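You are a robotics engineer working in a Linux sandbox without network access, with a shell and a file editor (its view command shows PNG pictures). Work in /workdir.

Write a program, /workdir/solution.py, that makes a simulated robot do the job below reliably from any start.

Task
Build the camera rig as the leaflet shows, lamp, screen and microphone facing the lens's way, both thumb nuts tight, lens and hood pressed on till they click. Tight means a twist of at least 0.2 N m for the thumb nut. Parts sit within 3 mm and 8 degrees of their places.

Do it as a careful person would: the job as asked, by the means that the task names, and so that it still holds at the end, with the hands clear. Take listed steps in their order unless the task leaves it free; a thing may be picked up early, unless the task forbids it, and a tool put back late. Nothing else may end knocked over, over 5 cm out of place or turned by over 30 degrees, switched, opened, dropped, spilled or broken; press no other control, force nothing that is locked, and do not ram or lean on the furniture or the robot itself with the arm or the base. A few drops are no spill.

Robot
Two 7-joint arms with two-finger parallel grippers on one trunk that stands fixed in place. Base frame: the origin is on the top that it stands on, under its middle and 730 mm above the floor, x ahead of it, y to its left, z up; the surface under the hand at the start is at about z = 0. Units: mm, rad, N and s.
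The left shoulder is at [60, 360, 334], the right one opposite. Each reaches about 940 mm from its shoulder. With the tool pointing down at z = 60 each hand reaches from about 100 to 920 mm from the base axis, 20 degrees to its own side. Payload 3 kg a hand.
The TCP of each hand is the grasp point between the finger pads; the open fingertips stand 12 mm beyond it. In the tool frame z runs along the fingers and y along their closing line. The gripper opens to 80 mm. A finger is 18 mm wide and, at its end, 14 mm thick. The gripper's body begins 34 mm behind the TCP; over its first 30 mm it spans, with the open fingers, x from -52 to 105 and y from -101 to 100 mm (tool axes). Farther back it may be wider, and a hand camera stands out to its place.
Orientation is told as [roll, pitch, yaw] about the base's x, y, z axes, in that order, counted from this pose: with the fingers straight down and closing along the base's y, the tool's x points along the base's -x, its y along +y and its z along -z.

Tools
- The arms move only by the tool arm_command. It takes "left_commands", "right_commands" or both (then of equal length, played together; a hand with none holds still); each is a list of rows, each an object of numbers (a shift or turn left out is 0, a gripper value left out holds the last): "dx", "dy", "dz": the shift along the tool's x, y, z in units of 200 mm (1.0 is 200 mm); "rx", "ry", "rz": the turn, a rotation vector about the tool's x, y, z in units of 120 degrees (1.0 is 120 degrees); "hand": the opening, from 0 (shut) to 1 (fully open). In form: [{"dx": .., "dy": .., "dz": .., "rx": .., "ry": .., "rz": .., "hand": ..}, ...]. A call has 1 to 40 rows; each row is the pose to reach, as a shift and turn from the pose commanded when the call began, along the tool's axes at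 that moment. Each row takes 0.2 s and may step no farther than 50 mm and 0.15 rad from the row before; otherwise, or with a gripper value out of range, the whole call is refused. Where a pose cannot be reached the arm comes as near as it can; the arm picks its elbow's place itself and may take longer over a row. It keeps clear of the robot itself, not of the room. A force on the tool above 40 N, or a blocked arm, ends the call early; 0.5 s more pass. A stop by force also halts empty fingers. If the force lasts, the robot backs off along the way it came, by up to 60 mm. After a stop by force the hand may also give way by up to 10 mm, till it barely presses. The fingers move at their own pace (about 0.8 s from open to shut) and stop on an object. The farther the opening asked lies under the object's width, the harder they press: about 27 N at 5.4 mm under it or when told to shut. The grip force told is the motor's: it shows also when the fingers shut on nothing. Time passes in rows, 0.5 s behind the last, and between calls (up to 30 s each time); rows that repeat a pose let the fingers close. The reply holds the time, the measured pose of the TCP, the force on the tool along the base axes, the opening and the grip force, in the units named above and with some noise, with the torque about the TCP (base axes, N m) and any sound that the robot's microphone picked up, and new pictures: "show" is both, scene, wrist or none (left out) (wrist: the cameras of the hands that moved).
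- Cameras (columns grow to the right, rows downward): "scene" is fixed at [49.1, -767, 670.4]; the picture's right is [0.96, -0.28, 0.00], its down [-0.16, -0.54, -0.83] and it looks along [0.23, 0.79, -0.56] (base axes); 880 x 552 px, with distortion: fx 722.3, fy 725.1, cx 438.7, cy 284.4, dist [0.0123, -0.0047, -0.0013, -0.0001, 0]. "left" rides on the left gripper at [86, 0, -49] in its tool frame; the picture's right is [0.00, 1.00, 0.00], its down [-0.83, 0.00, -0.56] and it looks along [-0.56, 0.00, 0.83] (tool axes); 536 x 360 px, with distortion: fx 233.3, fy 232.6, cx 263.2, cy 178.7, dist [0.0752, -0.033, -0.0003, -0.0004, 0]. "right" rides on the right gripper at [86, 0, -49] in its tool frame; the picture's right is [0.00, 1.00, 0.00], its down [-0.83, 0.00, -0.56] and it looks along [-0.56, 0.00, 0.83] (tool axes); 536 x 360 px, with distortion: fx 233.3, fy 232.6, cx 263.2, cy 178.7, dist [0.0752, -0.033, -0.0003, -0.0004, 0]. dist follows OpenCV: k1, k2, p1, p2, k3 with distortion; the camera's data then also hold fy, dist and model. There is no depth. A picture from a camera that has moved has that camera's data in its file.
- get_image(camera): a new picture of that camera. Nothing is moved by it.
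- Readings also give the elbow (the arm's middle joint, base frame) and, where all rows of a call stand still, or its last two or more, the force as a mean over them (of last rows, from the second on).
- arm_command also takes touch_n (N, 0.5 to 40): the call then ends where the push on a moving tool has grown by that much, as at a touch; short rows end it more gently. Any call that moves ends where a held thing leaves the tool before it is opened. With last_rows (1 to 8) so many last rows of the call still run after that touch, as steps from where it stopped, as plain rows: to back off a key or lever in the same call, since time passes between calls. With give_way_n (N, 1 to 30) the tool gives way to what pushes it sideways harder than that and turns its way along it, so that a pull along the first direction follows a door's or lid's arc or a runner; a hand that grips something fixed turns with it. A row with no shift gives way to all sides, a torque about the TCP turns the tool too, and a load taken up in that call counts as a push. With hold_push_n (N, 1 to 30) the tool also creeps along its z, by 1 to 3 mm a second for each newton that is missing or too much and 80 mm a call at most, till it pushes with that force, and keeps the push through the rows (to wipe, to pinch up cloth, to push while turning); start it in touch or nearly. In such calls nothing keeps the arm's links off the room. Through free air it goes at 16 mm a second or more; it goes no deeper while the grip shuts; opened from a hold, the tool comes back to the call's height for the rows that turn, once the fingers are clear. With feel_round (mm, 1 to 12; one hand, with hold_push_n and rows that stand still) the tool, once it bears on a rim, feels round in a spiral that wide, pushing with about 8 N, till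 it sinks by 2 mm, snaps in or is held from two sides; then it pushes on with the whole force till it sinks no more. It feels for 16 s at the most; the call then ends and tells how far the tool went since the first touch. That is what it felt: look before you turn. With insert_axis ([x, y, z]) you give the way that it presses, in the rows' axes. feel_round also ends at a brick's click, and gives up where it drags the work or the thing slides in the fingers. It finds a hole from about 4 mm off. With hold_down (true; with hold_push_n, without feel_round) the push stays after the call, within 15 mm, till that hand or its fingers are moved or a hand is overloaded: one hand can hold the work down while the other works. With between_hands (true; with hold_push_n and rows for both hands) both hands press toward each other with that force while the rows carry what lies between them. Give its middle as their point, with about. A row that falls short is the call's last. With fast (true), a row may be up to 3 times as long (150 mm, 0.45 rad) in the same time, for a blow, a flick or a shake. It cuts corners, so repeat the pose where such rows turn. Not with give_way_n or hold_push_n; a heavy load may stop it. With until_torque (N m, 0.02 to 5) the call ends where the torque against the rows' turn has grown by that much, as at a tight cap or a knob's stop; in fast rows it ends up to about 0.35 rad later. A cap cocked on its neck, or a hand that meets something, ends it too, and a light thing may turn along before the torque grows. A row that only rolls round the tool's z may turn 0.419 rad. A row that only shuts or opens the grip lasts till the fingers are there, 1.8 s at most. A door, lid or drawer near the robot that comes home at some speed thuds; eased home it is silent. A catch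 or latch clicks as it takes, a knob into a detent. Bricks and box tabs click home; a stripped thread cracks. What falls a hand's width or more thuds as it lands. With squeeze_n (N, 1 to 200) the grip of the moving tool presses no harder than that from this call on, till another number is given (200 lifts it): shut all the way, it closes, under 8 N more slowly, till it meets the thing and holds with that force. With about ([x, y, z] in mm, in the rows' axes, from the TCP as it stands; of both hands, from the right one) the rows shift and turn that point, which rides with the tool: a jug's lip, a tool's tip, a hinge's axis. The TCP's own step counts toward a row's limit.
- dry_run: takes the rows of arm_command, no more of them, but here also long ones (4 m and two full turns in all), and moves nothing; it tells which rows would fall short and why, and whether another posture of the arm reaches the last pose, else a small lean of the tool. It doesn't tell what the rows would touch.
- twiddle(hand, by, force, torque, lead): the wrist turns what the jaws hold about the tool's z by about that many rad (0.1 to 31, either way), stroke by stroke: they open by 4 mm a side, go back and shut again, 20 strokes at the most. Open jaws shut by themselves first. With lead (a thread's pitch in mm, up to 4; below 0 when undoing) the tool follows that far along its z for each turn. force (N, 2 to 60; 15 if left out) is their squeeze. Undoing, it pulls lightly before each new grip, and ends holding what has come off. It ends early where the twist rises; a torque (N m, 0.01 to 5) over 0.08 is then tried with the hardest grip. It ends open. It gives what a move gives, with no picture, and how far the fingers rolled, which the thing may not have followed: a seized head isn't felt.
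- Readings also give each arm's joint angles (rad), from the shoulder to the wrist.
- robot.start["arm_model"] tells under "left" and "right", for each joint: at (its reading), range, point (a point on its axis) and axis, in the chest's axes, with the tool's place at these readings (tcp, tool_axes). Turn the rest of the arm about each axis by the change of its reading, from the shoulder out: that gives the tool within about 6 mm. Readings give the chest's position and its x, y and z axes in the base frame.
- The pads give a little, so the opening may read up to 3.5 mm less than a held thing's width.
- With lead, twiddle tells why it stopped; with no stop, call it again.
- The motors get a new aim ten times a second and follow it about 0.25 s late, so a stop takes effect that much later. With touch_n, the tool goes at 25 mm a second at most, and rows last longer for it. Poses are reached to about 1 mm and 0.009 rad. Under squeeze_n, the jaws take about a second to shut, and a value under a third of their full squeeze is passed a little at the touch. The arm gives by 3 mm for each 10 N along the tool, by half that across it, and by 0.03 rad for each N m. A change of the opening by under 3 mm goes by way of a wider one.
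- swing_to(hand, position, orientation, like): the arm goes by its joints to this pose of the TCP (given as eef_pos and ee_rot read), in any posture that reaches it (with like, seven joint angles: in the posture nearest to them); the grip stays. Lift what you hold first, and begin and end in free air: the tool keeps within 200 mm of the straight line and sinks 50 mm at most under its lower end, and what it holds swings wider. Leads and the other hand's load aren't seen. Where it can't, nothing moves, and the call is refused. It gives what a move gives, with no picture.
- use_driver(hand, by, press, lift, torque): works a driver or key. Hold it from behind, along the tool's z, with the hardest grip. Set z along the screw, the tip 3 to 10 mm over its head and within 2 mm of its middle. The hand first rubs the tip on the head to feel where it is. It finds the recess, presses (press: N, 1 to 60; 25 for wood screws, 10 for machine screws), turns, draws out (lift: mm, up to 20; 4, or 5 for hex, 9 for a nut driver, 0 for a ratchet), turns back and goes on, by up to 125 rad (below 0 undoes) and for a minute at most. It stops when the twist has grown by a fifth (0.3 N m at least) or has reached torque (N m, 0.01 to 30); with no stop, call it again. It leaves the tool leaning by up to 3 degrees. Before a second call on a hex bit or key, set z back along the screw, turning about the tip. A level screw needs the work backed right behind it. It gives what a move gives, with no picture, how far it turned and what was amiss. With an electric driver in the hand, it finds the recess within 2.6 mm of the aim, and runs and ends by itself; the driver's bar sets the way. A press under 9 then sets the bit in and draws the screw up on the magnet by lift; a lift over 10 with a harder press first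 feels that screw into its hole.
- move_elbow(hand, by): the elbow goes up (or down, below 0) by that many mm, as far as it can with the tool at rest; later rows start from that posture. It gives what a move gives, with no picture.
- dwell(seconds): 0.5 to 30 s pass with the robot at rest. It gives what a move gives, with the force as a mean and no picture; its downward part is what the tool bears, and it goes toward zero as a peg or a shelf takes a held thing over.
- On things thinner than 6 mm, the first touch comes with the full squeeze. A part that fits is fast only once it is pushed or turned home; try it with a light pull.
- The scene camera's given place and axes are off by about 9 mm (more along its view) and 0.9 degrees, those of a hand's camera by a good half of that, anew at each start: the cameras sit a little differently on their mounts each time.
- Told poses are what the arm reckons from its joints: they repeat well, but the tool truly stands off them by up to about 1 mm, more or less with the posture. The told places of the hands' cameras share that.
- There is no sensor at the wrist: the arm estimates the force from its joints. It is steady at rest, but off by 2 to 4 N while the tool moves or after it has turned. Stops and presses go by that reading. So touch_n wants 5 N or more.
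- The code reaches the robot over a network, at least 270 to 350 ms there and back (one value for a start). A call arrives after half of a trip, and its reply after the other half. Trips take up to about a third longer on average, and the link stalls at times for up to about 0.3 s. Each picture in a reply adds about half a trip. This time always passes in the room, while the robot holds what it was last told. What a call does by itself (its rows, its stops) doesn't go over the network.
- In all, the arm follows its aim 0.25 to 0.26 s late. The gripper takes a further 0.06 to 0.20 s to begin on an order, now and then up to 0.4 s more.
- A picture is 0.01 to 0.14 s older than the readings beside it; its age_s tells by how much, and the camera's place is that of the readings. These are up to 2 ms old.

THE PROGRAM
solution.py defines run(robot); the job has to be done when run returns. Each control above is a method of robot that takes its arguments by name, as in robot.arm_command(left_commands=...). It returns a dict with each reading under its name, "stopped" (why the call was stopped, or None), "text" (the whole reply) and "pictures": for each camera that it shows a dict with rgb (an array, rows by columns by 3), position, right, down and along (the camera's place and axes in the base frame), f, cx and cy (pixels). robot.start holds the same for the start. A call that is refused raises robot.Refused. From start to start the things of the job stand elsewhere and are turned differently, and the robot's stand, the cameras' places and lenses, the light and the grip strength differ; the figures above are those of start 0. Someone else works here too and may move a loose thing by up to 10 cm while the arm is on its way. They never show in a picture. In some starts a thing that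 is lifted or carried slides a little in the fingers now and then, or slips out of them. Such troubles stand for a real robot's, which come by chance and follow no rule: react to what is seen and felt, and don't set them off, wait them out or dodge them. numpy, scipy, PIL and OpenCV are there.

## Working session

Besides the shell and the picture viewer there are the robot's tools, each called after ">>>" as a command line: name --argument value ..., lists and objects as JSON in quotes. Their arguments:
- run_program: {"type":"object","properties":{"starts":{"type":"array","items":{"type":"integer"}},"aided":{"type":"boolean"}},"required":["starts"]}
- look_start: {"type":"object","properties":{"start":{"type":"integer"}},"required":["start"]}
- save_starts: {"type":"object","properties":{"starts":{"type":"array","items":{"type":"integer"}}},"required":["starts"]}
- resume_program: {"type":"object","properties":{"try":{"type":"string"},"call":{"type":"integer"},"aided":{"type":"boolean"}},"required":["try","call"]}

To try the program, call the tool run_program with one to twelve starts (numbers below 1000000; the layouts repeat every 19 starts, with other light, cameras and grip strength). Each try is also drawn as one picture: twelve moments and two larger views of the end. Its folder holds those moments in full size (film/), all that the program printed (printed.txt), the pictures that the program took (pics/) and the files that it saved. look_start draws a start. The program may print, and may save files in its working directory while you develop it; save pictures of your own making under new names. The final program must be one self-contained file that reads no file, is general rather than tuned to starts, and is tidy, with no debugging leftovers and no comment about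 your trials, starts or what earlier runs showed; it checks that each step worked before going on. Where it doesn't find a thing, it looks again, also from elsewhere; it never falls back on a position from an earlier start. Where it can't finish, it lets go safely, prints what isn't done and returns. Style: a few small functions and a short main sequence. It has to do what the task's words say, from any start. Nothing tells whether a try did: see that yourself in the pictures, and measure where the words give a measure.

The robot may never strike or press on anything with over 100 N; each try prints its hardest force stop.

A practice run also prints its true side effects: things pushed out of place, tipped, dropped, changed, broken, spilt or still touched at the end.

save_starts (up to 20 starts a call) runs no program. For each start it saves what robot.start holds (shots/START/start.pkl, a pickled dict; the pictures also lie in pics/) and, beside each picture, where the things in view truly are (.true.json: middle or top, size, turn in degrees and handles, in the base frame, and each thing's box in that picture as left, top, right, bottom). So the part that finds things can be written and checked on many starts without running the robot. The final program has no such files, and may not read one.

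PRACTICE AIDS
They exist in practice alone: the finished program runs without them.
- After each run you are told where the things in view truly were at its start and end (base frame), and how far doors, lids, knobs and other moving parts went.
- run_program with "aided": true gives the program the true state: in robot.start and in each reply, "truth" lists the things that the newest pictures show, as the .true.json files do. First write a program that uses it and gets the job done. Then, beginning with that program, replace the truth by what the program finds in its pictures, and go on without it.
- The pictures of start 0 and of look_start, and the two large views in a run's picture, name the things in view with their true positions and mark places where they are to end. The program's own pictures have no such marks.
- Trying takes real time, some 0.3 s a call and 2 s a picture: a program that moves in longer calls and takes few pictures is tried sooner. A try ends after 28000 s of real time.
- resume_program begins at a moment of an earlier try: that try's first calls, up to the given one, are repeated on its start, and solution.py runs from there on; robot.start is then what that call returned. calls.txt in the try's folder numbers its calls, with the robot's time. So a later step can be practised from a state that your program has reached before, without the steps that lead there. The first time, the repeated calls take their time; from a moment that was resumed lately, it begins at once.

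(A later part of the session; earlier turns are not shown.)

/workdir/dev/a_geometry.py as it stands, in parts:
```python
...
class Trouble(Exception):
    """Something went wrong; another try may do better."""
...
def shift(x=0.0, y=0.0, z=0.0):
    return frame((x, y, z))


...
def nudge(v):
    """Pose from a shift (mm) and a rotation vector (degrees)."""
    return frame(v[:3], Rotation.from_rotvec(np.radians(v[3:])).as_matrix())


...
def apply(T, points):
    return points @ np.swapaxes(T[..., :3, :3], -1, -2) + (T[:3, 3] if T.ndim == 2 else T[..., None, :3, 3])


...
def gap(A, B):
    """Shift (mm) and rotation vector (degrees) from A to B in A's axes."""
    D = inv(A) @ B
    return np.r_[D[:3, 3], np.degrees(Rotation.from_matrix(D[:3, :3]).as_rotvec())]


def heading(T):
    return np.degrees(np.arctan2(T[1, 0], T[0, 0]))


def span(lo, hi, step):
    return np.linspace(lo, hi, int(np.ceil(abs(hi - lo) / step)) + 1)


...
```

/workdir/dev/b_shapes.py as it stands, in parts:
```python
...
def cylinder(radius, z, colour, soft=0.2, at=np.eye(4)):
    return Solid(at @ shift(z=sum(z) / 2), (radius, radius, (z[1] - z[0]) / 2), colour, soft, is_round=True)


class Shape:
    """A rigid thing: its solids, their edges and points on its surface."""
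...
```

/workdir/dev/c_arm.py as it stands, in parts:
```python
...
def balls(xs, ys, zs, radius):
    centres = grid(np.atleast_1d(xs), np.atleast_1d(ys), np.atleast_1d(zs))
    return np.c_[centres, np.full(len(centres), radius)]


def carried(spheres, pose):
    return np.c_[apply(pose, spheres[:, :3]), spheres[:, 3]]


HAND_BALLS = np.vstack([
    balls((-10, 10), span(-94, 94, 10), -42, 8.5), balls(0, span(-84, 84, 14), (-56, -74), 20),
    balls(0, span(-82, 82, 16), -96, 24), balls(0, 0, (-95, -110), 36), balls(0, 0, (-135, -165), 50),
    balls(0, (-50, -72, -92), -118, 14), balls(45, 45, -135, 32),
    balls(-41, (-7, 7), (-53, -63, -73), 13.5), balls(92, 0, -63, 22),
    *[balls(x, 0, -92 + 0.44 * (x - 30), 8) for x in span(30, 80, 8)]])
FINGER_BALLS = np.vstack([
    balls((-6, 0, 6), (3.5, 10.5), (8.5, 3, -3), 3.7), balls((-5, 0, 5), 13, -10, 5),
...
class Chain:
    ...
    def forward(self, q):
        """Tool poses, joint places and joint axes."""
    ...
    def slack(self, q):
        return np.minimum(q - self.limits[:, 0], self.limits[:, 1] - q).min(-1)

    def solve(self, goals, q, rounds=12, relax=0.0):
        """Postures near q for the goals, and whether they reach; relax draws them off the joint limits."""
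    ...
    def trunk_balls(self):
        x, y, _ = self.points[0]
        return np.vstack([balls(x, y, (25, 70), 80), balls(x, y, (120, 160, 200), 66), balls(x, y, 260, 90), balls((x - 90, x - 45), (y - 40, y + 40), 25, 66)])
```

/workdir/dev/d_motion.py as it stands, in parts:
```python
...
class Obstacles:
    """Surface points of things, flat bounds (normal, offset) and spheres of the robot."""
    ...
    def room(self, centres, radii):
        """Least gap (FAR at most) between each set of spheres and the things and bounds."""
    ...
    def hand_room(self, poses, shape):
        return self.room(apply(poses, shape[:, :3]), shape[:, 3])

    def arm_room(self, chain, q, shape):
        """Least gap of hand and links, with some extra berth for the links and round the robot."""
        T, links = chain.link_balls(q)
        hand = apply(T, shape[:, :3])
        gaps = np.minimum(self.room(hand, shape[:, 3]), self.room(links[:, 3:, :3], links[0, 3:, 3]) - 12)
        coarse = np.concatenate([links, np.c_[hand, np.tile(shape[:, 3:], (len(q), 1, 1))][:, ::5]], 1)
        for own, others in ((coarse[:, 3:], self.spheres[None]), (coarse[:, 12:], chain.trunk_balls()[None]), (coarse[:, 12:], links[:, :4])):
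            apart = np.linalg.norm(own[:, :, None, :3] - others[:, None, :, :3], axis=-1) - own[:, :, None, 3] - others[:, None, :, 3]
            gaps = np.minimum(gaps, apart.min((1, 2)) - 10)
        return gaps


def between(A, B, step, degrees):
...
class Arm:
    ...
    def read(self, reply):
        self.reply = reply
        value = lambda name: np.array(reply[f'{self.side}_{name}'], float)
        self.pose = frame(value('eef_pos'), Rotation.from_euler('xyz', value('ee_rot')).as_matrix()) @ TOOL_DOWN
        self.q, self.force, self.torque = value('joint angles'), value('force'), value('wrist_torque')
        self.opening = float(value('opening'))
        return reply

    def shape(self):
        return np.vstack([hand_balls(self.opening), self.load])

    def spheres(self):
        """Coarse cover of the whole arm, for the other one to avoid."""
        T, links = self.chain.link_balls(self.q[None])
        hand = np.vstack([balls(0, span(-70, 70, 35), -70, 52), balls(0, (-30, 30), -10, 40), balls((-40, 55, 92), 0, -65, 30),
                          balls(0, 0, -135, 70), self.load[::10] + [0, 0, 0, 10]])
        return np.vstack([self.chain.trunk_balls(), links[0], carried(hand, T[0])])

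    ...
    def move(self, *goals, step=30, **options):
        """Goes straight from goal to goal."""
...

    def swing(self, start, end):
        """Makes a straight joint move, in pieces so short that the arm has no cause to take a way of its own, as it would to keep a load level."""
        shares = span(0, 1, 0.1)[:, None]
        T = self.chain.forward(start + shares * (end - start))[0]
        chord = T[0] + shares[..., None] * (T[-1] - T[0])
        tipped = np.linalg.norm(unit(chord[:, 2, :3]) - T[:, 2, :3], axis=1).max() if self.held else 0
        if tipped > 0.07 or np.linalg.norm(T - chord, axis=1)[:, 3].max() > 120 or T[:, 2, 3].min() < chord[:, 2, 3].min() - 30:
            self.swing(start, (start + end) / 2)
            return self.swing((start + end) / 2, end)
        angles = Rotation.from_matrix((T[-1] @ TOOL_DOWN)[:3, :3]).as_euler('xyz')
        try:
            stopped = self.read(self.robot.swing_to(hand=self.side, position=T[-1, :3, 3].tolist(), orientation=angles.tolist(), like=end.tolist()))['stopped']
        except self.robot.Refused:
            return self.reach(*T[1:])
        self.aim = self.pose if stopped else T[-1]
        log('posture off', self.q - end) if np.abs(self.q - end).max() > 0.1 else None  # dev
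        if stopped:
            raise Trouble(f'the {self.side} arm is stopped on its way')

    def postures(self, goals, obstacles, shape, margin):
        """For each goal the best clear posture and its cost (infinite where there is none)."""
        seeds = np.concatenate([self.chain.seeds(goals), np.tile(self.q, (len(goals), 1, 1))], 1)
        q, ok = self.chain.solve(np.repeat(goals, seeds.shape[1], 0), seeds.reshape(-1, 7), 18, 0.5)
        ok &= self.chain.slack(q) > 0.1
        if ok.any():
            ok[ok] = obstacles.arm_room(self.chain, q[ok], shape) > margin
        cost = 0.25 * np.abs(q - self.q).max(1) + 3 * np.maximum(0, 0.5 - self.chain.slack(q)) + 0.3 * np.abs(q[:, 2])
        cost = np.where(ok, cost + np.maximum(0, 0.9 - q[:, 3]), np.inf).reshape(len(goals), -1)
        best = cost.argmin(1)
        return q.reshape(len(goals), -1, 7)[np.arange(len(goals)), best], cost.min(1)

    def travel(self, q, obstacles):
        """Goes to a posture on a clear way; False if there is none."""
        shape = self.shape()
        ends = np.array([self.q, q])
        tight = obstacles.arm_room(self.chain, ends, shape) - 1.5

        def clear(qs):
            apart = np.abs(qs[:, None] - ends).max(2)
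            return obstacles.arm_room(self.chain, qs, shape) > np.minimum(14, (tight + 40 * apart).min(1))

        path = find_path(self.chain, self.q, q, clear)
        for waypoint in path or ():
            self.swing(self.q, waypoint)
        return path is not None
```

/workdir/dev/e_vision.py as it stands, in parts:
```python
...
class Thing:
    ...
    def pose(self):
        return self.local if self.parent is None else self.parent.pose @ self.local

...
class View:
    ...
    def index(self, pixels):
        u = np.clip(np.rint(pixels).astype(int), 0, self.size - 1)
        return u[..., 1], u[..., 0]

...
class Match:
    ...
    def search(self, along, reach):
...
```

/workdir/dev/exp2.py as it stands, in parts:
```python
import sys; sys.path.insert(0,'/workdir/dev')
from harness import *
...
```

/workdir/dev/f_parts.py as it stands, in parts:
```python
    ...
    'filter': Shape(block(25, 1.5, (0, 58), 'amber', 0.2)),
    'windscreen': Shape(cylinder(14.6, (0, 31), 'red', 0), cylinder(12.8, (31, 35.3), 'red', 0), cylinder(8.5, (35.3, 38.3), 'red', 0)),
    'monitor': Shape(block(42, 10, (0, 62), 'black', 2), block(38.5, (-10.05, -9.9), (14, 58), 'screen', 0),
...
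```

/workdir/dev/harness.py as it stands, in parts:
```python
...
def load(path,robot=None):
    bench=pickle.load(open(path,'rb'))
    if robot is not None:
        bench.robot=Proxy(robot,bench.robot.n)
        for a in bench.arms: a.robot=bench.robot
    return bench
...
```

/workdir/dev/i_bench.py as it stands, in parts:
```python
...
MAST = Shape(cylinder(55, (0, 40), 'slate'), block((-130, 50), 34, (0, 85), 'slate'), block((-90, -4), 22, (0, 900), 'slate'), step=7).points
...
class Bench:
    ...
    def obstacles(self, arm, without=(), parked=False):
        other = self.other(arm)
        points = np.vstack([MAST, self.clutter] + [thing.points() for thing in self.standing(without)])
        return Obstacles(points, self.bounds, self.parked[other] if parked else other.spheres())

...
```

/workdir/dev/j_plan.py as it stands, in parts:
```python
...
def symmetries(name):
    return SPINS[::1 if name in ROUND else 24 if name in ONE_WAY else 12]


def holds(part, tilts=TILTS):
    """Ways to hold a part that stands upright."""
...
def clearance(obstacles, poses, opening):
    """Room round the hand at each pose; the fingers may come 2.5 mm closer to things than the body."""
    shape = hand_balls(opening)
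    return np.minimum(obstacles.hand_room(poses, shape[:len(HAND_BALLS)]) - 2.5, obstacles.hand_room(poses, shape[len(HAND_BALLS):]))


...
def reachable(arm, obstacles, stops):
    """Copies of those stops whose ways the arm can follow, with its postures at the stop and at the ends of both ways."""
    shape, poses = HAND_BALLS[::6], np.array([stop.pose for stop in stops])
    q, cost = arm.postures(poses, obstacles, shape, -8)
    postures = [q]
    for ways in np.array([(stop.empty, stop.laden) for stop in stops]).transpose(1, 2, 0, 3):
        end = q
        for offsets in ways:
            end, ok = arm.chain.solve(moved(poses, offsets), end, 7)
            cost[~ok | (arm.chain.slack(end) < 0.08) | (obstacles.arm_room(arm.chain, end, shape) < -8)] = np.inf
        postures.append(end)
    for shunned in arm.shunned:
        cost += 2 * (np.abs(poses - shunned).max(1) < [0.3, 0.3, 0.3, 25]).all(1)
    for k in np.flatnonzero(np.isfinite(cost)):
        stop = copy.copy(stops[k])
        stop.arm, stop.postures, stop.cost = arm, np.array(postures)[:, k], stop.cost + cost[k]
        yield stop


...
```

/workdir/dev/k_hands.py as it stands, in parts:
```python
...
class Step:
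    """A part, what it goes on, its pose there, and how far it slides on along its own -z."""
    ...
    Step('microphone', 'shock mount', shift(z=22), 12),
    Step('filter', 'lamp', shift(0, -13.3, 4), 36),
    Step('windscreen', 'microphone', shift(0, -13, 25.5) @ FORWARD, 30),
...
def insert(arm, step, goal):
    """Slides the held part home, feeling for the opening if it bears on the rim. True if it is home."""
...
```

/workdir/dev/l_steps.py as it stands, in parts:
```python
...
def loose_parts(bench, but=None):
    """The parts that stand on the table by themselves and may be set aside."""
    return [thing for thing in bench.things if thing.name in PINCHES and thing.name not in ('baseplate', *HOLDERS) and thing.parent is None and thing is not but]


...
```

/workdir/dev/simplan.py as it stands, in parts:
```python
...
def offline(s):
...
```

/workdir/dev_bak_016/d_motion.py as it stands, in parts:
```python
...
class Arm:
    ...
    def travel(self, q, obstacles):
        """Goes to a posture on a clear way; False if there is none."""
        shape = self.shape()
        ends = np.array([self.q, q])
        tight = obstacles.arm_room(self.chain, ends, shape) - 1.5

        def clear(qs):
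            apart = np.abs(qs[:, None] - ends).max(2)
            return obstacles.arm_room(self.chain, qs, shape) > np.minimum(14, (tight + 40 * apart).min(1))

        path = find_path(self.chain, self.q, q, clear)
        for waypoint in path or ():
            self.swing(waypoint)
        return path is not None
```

```bash
cd /workdir; cd dev; python3 - <<'E'
def sub(f,a,b,n=1):
    s=open(f).read(); assert a in s,(f,a); open(f,'w').write(s.replace(a,b,n))
def between(f,a,b,new):
    s=open(f).read(); i=s.index(a); j=s.index(b,i) if b else len(s); open(f,'w').write(s[:i]+new+s[j:])
sub('c_arm.py','''FINGER_BALLS = np''','''# A rough cover with the berth that the robot keeps between its hand and itself.
WIDE_HAND = np.vstack([balls(0, span(-82, 82, 41), -62, 42), balls(0, (-24, 24), -6, 32), balls((-38, 92), 0, -63, 36), balls(12, 12, -135, 62)])
FINGER_BALLS = np''')
between('d_motion.py','''        hand = apply(T, shape[:, :3])''','''        return gaps

''','''        gaps = np.minimum(self.hand_room(T, shape), self.room(links[:, 3:, :3], links[0, 3:, 3]) - 12)
        rough = np.concatenate([links, np.c_[apply(T, WIDE_HAND[:, :3]), np.tile(WIDE_HAND[:, 3:], (len(q), 1, 1))]], 1)
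        for own, others, berth in ((rough[:, 3:], self.spheres[None], 20), (rough[:, 12:], chain.trunk_balls()[None], 16), (rough[:, 12:], links[:, :4], 5)):
            apart = np.linalg.norm(own[:, :, None, :3] - others[:, None, :, :3], axis=-1) - own[:, :, None, 3] - others[:, None, :, 3]
            gaps = np.minimum(gaps, apart.min((1, 2)) - berth)
''')
sub('d_motion.py','''        hand = np.vstack([balls(0, span(-70, 70, 35), -70, 52), balls(0, (-30, 30), -10, 40), balls((-40, 55, 92), 0, -65, 30),
                          balls(0, 0, -135, 70), self.load[::10] + [0, 0, 0, 10]])
        return np.vstack([self.chain.trunk_balls(), links[0], carried(hand, T[0])])''','''        return np.vstack([self.chain.trunk_balls(), links[0], carried(np.vstack([WIDE_HAND, self.load[::10] + [0, 0, 0, 10]]), T[0])])''')
sub('d_motion.py','''    def swing(self, start, end):''','''    def swing(self, end):''')
sub('d_motion.py','''        shares = span(0, 1, 0.1)[:, None]
''','''        start, shares = self.q, span(0, 1, 0.1)[:, None]
''')
sub('d_motion.py','''        if tipped > 0.07 or np.linalg.norm(T - chord, axis=1)[:, 3].max() > 120 or T[:, 2, 3].min() < chord[:, 2, 3].min() - 30:
            self.swing(start, (start + end) / 2)
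            return self.swing((start + end) / 2, end)
''','''        if tipped > 0.07 or np.linalg.norm(T - chord, axis=1)[:, 3].max() > 120 or T[:, 2, 3].min() < chord[:, 2, 3].min() - 30:
            self.swing((start + end) / 2)
            return self.swing(end)
''')
between('d_motion.py','''        except self.robot.Refused:''','''    def postures(''','''            self.aim = self.pose if stopped else T[-1]
        except self.robot.Refused:
            stopped = self.move(*T[1:])['stopped']
        elbows = self.chain.forward(np.array([self.q, end]))[1][:, 3]
        if stopped or np.abs(gap(self.pose, T[-1])).max() > 4 or np.linalg.norm(elbows[0] - elbows[1]) > 60:
            raise Trouble(f'the {self.side} arm does not get through')

''')
sub('d_motion.py','self.swing(self.q, waypoint)','self.swing(waypoint)')
sub('j_plan.py','''    for shunned in arm.shunned:
        cost += 2 * (np.abs(poses - shunned).max(1) < [0.3, 0.3, 0.3, 25]).all(1)
''','''    failures = sum((np.abs(poses - shunned).max(1) < [0.3, 0.3, 0.3, 25]).all(1) for shunned in arm.shunned)
    cost += np.where(failures < 2, 2 * failures, np.inf)
''')
sub('k_hands.py',"Step('filter', 'lamp', shift(0, -13.3, 4), 36)","Step('filter', 'lamp', shift(0, -13.2, 8), 32)")
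sub('f_parts.py',"Shape(cylinder(14.6, (0, 31), 'red', 0), cylinder(12.8, (31, 35.3), 'red', 0), cylinder(8.5, (35.3, 38.3), 'red', 0))","Shape(cylinder(14.8, (0, 39), 'red', 9), cylinder(14.7, (0, 16), 'red', 0))")
E
cat > /tmp/k3.py <<'E'
exec(open('/tmp/k2.py').read().split("rows=[]")[0]); rows=[]
for d in D:
    m=re.search(r'\(row (\d+): ([^;]*); short by ([\d.]+)',d['text'])
    k=int(m[1])-1; q=d['q'][None]; P=d['poses']
    end=P[k]@nudge(gap(P[k],P[k-1])*min(float(m[3])/10,1.5))
    for T in between(d['T'],P[0],10,5)+P[1:k]+[end]: q,ok=ch.solve(T[None],q,4)
    ob=Obstacles(MAST,np.array([[*Z,-100]]),oth.spheres())
    rows.append((d['own'],m[2][-14:],round(ob.arm_room(ch,q,HAND_BALLS[::6])[0])))
import itertools
for k,g in itertools.groupby(sorted(rows),lambda r:r[:2]): print(k,[r[2] for r in g])
E
python3 /tmp/k3.py
```

```text
(0, ' the other arm') [-50, -29, -29, -28, -6, -5]
(0, "e robot's body") [-33, -25, -23, -19, -16, -16, -15, -14, -13, -12, -11, -11, -9, -9, -7, -6, -6, -6, -5, -4]
(1, ' the shoulder)') [-69, -56, -45, -23, -17, -16, 5, 6, 8, 15, 16, 18, 18, 18, 18]
(1, "e robot's body") [-46, -23, -20, -18, -12, -10, -9, -6, -3, 4, 18]
```

```bash
cd /workdir/dev; sed -i 's/self.spheres\[None\], 20)/self.spheres[None], 24)/; s/chain.trunk_balls()\[None\], 16)/chain.trunk_balls()[None], 20)/' d_motion.py; cat > /tmp/ik.py <<'E'
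import sys; sys.path.insert(0,'/workdir/dev')
from simplan import *
rng=np.random.default_rng(0)
for arg in sys.argv[1:]:
    s,name=arg.split(':'); b=offline(int(s)); part=[t for t in b.things if t.name.startswith(name)][0]; W=loose_parts(b)
    print(arg,part.pose[:2,3].round(),round(heading(part.pose)))
    ob=b.obstacles(b.arms[0],[part,*W],parked=True); G=[];H=[]
    for h in holds(part):
        P=part.pose@symmetries(part.name)@h.pose
        for T in P[clearance(ob,P,min(80,h.width+14))>.2]: G.append(T); H.append(h)
    G=np.array(G); print('  poses',len(G))
    for arm in b.arms if len(G) else ():
        o=b.obstacles(arm,[part,*W],parked=True); n=40; lim=arm.chain.limits
        q0=rng.uniform(lim[:,0]*.8+lim[:,1]*.2,lim[:,0]*.2+lim[:,1]*.8,(len(G)*n,7))
        q,ok=arm.chain.solve(np.repeat(G,n,0),q0,40,.3); ok&=arm.chain.slack(q)>.06; idx=np.flatnonzero(ok)
        r=o.arm_room(arm.chain,q[idx],HAND_BALLS[::6]) if len(idx) else np.zeros(0); good=idx[r>-8]
        mine=np.isfinite(arm.postures(G,o,HAND_BALLS[::6],-8)[1]).sum()
        print('  ',arm.side,'ik',len(set(idx//n)),'clear',len(set(good//n)),'mine',mine,'best room',r.max() if len(r) else None)
        for k in good[np.argsort(-arm.chain.slack(q[good]))][:4]: print('      ',q[k],f'slack {arm.chain.slack(q[k]):.2f}',H[k//n].width,H[k//n].pose[:3,3].round(),G[k//n][:3,2])
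E
python3 /tmp/ik.py 15:bridge 2:monitor 11:mic 10:mic
```

```text
15:bridge [211. 408.] 0
  poses 59
   left ik 14 clear 0 mine 0 best room -12.44113985125243
   right ik 52 clear 0 mine 0 best room -39.94990811003174
2:monitor [140. 245.] -141
  poses 43
   left ik 20 clear 0 mine 0 best room -43.86950686984228
   right ik 43 clear 0 mine 0 best room -42.612388646783
11:mic [ 225. -369.] -103
  poses 6
   left ik 6 clear 0 mine 0 best room -51.351497658310464
   right ik 0 clear 0 mine 0 best room None
10:mic [ 199. -371.] 135
  poses 22
   left ik 14 clear 0 mine 0 best room -8.517956658300719
   right ik 7 clear 1 mine 1 best room -4.517956653110929
       [-0.48  0.34  0.62  2.92 -0.82  0.93  0.23] slack 0.12 19 [-0. -2. 27.] [-0.52 -0.53 -0.67]
       [-0.41  0.32  0.56  2.92 -0.8   0.91  0.21] slack 0.11 19 [-0. -2. 27.] [-0.52 -0.53 -0.67]
       [-0.3   0.3   0.47  2.93 -0.76  0.88  0.18] slack 0.11 19 [-0. -2. 27.] [-0.52 -0.53 -0.67]
       [-0.28  0.3   0.45  2.93 -0.75  0.88  0.18] slack 0.11 19 [-0. -2. 27.] [-0.52 -0.53 -0.67]
```

```bash
cd /workdir; ls; wc -l dev/*.py
```

```text
dev
dev_bak_016
pics
runs
shots
solution.py
start0
v
    85 dev/a_geometry.py
   133 dev/b_shapes.py
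    37 dev/base0.py
   105 dev/c_arm.py
    14 dev/crop.py
   199 dev/d_motion.py
    94 dev/devlib.py
   303 dev/e_vision.py
     4 dev/exp1.py
    30 dev/exp2.py
    57 dev/f_parts.py
    71 dev/g_survey.py
   167 dev/h_find.py
    65 dev/harness.py
   154 dev/i_bench.py
   181 dev/j_plan.py
   281 dev/k_hands.py
    31 dev/kin0.py
   181 dev/l_steps.py
    78 dev/m_main.py
    55 dev/model9.py
    29 dev/replay.py
    42 dev/simplan.py
    26 dev/survey0.py
    15 dev/top.py
    47 dev/tour.py
    55 dev/vis0.py
  2539 total
```

```bash
cd /workdir/dev; cat a_geometry.py b_shapes.py c_arm.py
```

```text
import copy
import itertools

from harness import log, snapshot, save, begin  # dev
import cv2
import numpy as np
from scipy import ndimage
from scipy.optimize import least_squares
from scipy.spatial import cKDTree
from scipy.spatial.transform import Rotation

# ---------------------------------------------------------------- poses (4 x 4, mm)

X, Y, Z = np.eye(3)
RNG = np.random.default_rng(0)


class Trouble(Exception):
    """Something went wrong; another try may do better."""


class Slid(Trouble):
    """A held part has slid in the fingers."""


class Stuck(Trouble):
    """No way to go on is seen."""


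def frame(p=(0, 0, 0), R=np.eye(3)):
    T = np.eye(4)
    T[:3, :3], T[:3, 3] = R, p
    return T


def shift(x=0.0, y=0.0, z=0.0):
    return frame((x, y, z))


def turn(axis, degrees):
    return frame(R=Rotation.from_rotvec(np.radians(degrees) * axis).as_matrix())


def nudge(v):
    """Pose from a shift (mm) and a rotation vector (degrees)."""
    return frame(v[:3], Rotation.from_rotvec(np.radians(v[3:])).as_matrix())


def inv(T):
    return np.linalg.inv(T)


def apply(T, points):
    return points @ np.swapaxes(T[..., :3, :3], -1, -2) + (T[:3, 3] if T.ndim == 2 else T[..., None, :3, 3])


def moved(T, offset):
    T = T.copy()
    T[..., :3, 3] += offset
    return T


def unit(v):
    return v / np.maximum(np.linalg.norm(v, axis=-1, keepdims=True), 1e-9)


def gap(A, B):
    """Shift (mm) and rotation vector (degrees) from A to B in A's axes."""
    D = inv(A) @ B
    return np.r_[D[:3, 3], np.degrees(Rotation.from_matrix(D[:3, :3]).as_rotvec())]


def heading(T):
    return np.degrees(np.arctan2(T[1, 0], T[0, 0]))


def span(lo, hi, step):
    return np.linspace(lo, hi, int(np.ceil(abs(hi - lo) / step)) + 1)


def grid(*axes):
    return np.stack(np.meshgrid(*axes, indexing='ij'), -1).reshape(-1, len(axes))


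TOOL_DOWN = turn(Y, 180)
from a_geometry import *
# ---------------------------------------------------------------- shapes made of blocks and cylinders

# Colours as seen beside the grey table, which counts as (1, 1, 1).
PALETTE = dict(table=(.92, .92, .92), black=(.35, .35, .37), hole=(.15, .15, .16), slate=(.47, .48, .52), steel=(1.25, 1.25, 1.28),
               white=(1.38, 1.37, 1.35), beige=(1.25, 1.19, 1.05), wood=(1.0, .82, .61), gold=(1.2, 1.0, .5), amber=(1.45, .88, .32),
               red=(.98, .36, .32), brown=(.67, .5, .43), green=(.45, .84, .58), blue=(.43, .6, .96), screen=(.44, .5, .63),
               glass=(.07, .09, .2), leds=(1.3, 1.2, 1.0), vents=(.8, .8, .82), open=(.6, .6, .6))
COLOURS = np.array(list(PALETTE.values()), np.float32)
UNSURE = [list(PALETTE).index(name) for name in ('steel', 'open')]
EDGE_STEP = 2.0


class Solid:
    """A block (narrower at the top by taper) or an upright cylinder, with softened edges."""

    def __init__(self, place, half, colour, soft, taper=0.0, is_round=False):
        self.place, self.half, self.soft, self.taper, self.is_round = place, np.array(half, float), soft, taper, is_round
        self.colour = list(PALETTE).index(colour)
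        slope = taper / (2 * half[2])
        self.normals = unit(np.array([X + slope * Z, -X + slope * Z, Y + slope * Z, -Y + slope * Z, Z, -Z]))
        self.depths = (self.normals * (np.array([X, -X, Y, -Y, Z, -Z]) * self.corner(np.array([1, 1, 0])) + [0, 0, 1] * np.array([[0]] * 4 + [[1], [-1]]) * half[2])).sum(1)
        rim = self.ring(half[0], 8) if is_round else grid((-1, 1), (-1, 1), (0,))
        self.hull = apply(place, self.corner(np.vstack([rim + Z, rim - Z])))

    def placed(self, pose):
        other = copy.copy(self)
        other.place, other.hull = pose @ self.place, apply(pose, self.hull)
        return other

    def corner(self, signs):
        """Points given by shares (-1 to 1) of the half sizes."""
        return signs * (self.half - self.taper * (signs[..., 2:] + 1) / 2 * [1, 1, 0])

    def ring(self, radius, step):
        angle = np.linspace(0, 2 * np.pi, max(12, int(2 * np.pi * radius / step)), endpoint=False)
        return np.c_[np.cos(angle), np.sin(angle), 0 * angle]

    def edges(self):
        """Rows of: centre of the softened edge, tangent, the two face normals, radius, side (of a cylinder's outline)."""
        rows = []

        def add(points, tangent, a, b, radius, side=0):
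            one = np.ones((len(points), 1))
            core = points - (not side) * radius * (a + b) / (1 + (one * a * b).sum(1, keepdims=True))
            R = self.place[:3, :3].T
            rows.append(np.c_[apply(self.place, core), one * tangent @ R, one * a @ R, one * b @ R, one * radius, one * side])

        def shares(length):
            count = int(max(length - 2 * self.soft - 1, 0) / EDGE_STEP + 0.5)
            return ((np.arange(count) + 0.5) / max(count, 1) * 2 - 1)[:, None] * (1 - (2 * self.soft + 1) / length)

        if self.is_round:
            out = self.ring(self.half[0], EDGE_STEP)
            for sign in (1, -1):
                add(out * self.half[0] + sign * self.half[2] * Z, np.cross(Z, out), out, sign * Z, self.soft)
                add(shares(2 * self.half[2]) * self.half[2] * Z, Z, X, Y, self.half[0], sign)
        else:
            faces = np.array([X, -X, Y, -Y, Z, -Z])
            for i, j in itertools.combinations(range(6), 2):
                along = np.abs(np.cross(faces[i], faces[j]))
                if along.any():
                    points = self.corner(faces[i] + faces[j] + shares(2 * self.half @ along) * along)
                    add(points, unit(np.cross(self.normals[i], self.normals[j])), self.normals[i], self.normals[j], self.soft)
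        return np.vstack(rows)

    def skin(self, step):
        """Rows of: surface point, normal, colour."""
        if self.is_round:
            radius, _, height = self.half
            out = self.ring(radius, step)
            sheets = [(out * radius + z * Z, out) for z in span(-height, height, step)]
            sheets += [(self.ring(r, step) * r + sign * height * Z, sign * Z) for r in span(0.5, radius - 0.5, step) for sign in (1, -1)]
        else:
            sheets = [(self.corner(grid(*[span(-1, 1, step / self.half[k]) if k != i // 2 else [1 - 2 * (i % 2)] for k in range(3)])), normal)
                      for i, normal in enumerate(self.normals)]
        return np.vstack([np.c_[apply(self.place, p), np.broadcast_to(n, p.shape) @ self.place[:3, :3].T, np.full(len(p), self.colour)]
                          for p, n in sheets])

    def depth(self, points):
        """About how far the points are outside (below 0: inside)."""
        p = apply(inv(self.place), points)
        flat = (p @ self.normals.T - self.depths).max(-1)
        return np.maximum(flat, np.hypot(p[..., 0], p[..., 1]) - self.half[0]) if self.is_round else flat


def block(x, y, z, colour, soft=0.3, taper=0.0):
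    """A block from its extents, each (low, high) or a half width."""
    lo, hi = np.array([(-e, e) if np.isscalar(e) else e for e in (x, y, z)], float).T
    return Solid(shift(*(lo + hi) / 2), (hi - lo) / 2, colour, soft, taper)


def cylinder(radius, z, colour, soft=0.2, at=np.eye(4)):
    return Solid(at @ shift(z=sum(z) / 2), (radius, radius, (z[1] - z[0]) / 2), colour, soft, is_round=True)


class Shape:
    """A rigid thing: its solids, their edges and points on its surface."""

    def __init__(self, *solids, step=3.0):
        self.solids = solids
        self.edges = np.vstack([s.edges() for s in solids])
        self.main_edges = np.vstack([s.edges() for s in solids if s.half.min() > 1 or s is solids[0]])
        self.local = np.array([inv(s.place) for s in solids])
        self.normals, self.depths = np.array([s.normals for s in solids]), np.array([s.depths for s in solids])
        self.radii = np.array([s.half[0] if s.is_round else 1e4 for s in solids])
        self.colours = np.array([s.colour for s in solids])
        skin = np.vstack([s.skin(step) for s in solids])
        self.skin = skin[self.depth(skin[:, :3] + 0.05 * skin[:, 3:6]) > 0]
        self.points = self.skin[:, :3]
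        self.centre = (self.points.min(0) + self.points.max(0)) / 2
        self.radius = np.linalg.norm(self.points - self.centre, axis=1).max()

    def depth(self, points):
        return np.min([s.depth(points) for s in self.solids], 0)

    def cast(self, origin, rays):
        """Where rays (origin + t * ray) first meet the shape: t (or infinity), the colour and the normal."""
        o = self.local[:, :3, :3] @ origin + self.local[:, :3, 3]
        d = rays @ self.local[:, :3, :3].transpose(0, 2, 1)
        rate = self.normals @ d.transpose(0, 2, 1) + 1e-12
        t = (self.depths - (self.normals @ o[..., None])[..., 0])[..., None] / rate
        entries = np.where(rate < 0, t, -np.inf)
        a, b = d[..., 0] ** 2 + d[..., 1] ** 2 + 1e-12, d[..., 0] * o[:, None, 0] + d[..., 1] * o[:, None, 1]
        square = b * b - a * (o[:, 0] ** 2 + o[:, 1] ** 2 - self.radii ** 2)[:, None]
        root = np.sqrt(np.abs(square))
        wall = (-b - root) / a
        enter, leave = np.maximum(entries.max(1), wall), np.minimum(np.where(rate > 0, t, np.inf).min(1), (root - b) / a)
        enter[(square < 0) | (enter > leave) | (enter < 0)] = np.inf
        k, n = enter.argmin(0), np.arange(len(rays))
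        normal = np.where((enter[k, n] == wall[k, n])[:, None], unit((o[k] + wall[k, n, None] * d[k, n]) * [1, 1, 0]),
                          self.normals[k, entries[k, :, n].argmax(1)])
        return enter[k, n], self.colours[k], (normal[:, None] @ self.local[k, :3, :3])[:, 0]
from a_geometry import *
# ---------------------------------------------------------------- the arm's shape and kinematics


def balls(xs, ys, zs, radius):
    centres = grid(np.atleast_1d(xs), np.atleast_1d(ys), np.atleast_1d(zs))
    return np.c_[centres, np.full(len(centres), radius)]


def carried(spheres, pose):
    return np.c_[apply(pose, spheres[:, :3]), spheres[:, 3]]


HAND_BALLS = np.vstack([
    balls((-10, 10), span(-94, 94, 10), -42, 8.5), balls(0, span(-84, 84, 14), (-56, -74), 20),
    balls(0, span(-82, 82, 16), -96, 24), balls(0, 0, (-95, -110), 36), balls(0, 0, (-135, -165), 50),
    balls(0, (-50, -72, -92), -118, 14), balls(45, 45, -135, 32),
    balls(-41, (-7, 7), (-53, -63, -73), 13.5), balls(92, 0, -63, 22),
    *[balls(x, 0, -92 + 0.44 * (x - 30), 8) for x in span(30, 80, 8)]])
# A rough cover with the berth that the robot keeps between its hand and itself.
WIDE_HAND = np.vstack([balls(0, span(-82, 82, 41), -62, 42), balls(0, (-24, 24), -6, 32), balls((-38, 92), 0, -63, 36), balls(12, 12, -135, 62)])
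FINGER_BALLS = np.vstack([
    balls((-6, 0, 6), (3.5, 10.5), (8.5, 3, -3), 3.7), balls((-5, 0, 5), 13, -10, 5),
    balls((-5, 5), 16, -17, 6.5), balls((-4, 4), 19, (-25, -32), 8)])


def hand_balls(opening):
    """Spheres (x, y, z, radius) that cover the gripper, in the tool frame."""
    finger = FINGER_BALLS + [0, opening / 2, 0, 0]
    return np.vstack([HAND_BALLS, finger, finger * [1, -1, 1, 1]])


class Chain:
    """Forward and inverse kinematics of one arm, for many postures at once."""

    def __init__(self, start, side):
        model = start['arm_model'][side]
        chest = frame(start['chest position'], np.array(start['chest axes']).T)
        self.at, self.limits = np.array(model['at']), np.array(model['range'])
        self.points = apply(chest, np.array(model['point']))
        self.axes = unit(np.array(model['axis']) @ chest[:3, :3].T)
        self.tool = chest @ frame(model['tcp'], Rotation.from_matrix(np.array(model['tool_axes']).T).as_matrix())
        self.cross = np.array([np.cross(np.eye(3), axis) for axis in self.axes])

    def forward(self, q):
        """Tool poses, joint places and joint axes."""
        R, t, places, axes = np.eye(3)[None].repeat(len(q), 0), np.zeros((len(q), 3)), [], []
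        for point, axis, K, angle in zip(self.points, self.axes, self.cross, (q - self.at).T[..., None, None]):
            places.append(R @ point + t)
            axes.append(R @ axis)
            R = R @ (np.eye(3) + np.sin(angle) * K + (1 - np.cos(angle)) * (K @ K))
            t = places[-1] - R @ point
        T = np.eye(4)[None].repeat(len(q), 0)
        T[:, :3, :3], T[:, :3, 3] = R, t
        return T @ self.tool, np.stack(places, 1), np.stack(axes, 1)

    def slack(self, q):
        return np.minimum(q - self.limits[:, 0], self.limits[:, 1] - q).min(-1)

    def solve(self, goals, q, rounds=12, relax=0.0):
        """Postures near q for the goals, and whether they reach; relax draws them off the joint limits."""
        middle, half = self.limits.mean(1), np.ptp(self.limits, axis=1) / 2
        for left in range(rounds, -1, -1):
            T, places, axes = self.forward(q)
            twist = Rotation.from_matrix(goals[..., :3, :3] @ T[:, :3, :3].transpose(0, 2, 1)).as_rotvec()
            error = np.c_[(goals[..., :3, 3] - T[:, :3, 3]) / 300, twist]
            if not left:
                return q, np.linalg.norm(error, axis=1) < 0.003
            Jt = np.concatenate([np.cross(axes, T[:, None, :3, 3] - places) / 300, axes], 2)
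            J = Jt.transpose(0, 2, 1)
            u = (q - middle) / half
            pull = -relax * (left > 3) * (u ** 7 + [0, 0, 0.4, 0, 0.1, 0, 0] * u)
            rest = error[..., None] - J @ pull[..., None]
            step = (Jt @ np.linalg.solve(J @ Jt + 1e-3 * np.eye(6), rest))[..., 0] + pull
            step /= np.maximum(1, np.abs(step).max(1) / 0.5)[:, None]
            q = np.clip(q + step, self.limits[:, 0] + 0.03, self.limits[:, 1] - 0.03)

    def seeds(self, goals):
        """Elbow-up postures that face the goals: three elbow leans and two wrist turns for each."""
        out = goals[:, :3, 3] - 150 * goals[:, :3, 2] - self.points[0]
        bearing, sign = np.arctan2(out[:, 1], out[:, 0]), self.axes[0, 2]
        yaw = np.arctan2(-goals[:, 0, 1], goals[:, 1, 1])
        roll = (sign * (bearing - yaw) + 0.785 + np.pi) % (2 * np.pi) - np.pi - 0.785
        rolls = (np.clip(roll, -3.4, 1.8), np.clip(roll - 2 * np.pi * np.sign(roll + 0.785), -3.4, 1.8))
        one = np.ones(len(goals))
        return np.stack([np.stack([sign * bearing - lean, -0.2 * one, lean * one, 2.3 * one, 0 * one, one, r], 1)
                         for lean in (0, -0.8, 0.8) for r in rolls], 1)

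    def link_balls(self, q):
        """Tool poses and spheres that cover the shoulder, upper arm, forearm and wrist."""
        T, P, A = self.forward(q)
        along = unit(P[:, 5] - P[:, 3])
        down = T[:, :3, 2]
        wrist = P[:, 6] - 107 * down
        spheres = [(P[:, 1] + s * A[:, 1], 66) for s in (-74, 0, 74)]
        spheres += [(P[:, 1] + s * (P[:, 2] - P[:, 1]), 68) for s in (0.3, 0.55, 0.8)]
        spheres += [(P[:, 3] + s * A[:, 3], 66) for s in (-55, 0, 55)]
        spheres += [(P[:, 5] - s * np.sign((along * A[:, 4]).sum(1))[:, None] * A[:, 4], 66) for s in (300, 235, 170)]
        spheres += [(P[:, 5] - s * along + t * A[:, 5], 60) for s in (0, 85) for t in (-65, 0, 65)]
        spheres += [(wrist, 56), (wrist - 40 * down, 52)]
        return T, np.stack([np.c_[c, np.full(len(q), r)] for c, r in spheres], 1)

    def trunk_balls(self):
        x, y, _ = self.points[0]
        return np.vstack([balls(x, y, (25, 70), 80), balls(x, y, (120, 160, 200), 66), balls(x, y, 260, 90), balls((x - 90, x - 45), (y - 40, y + 40), 25, 66)])
```

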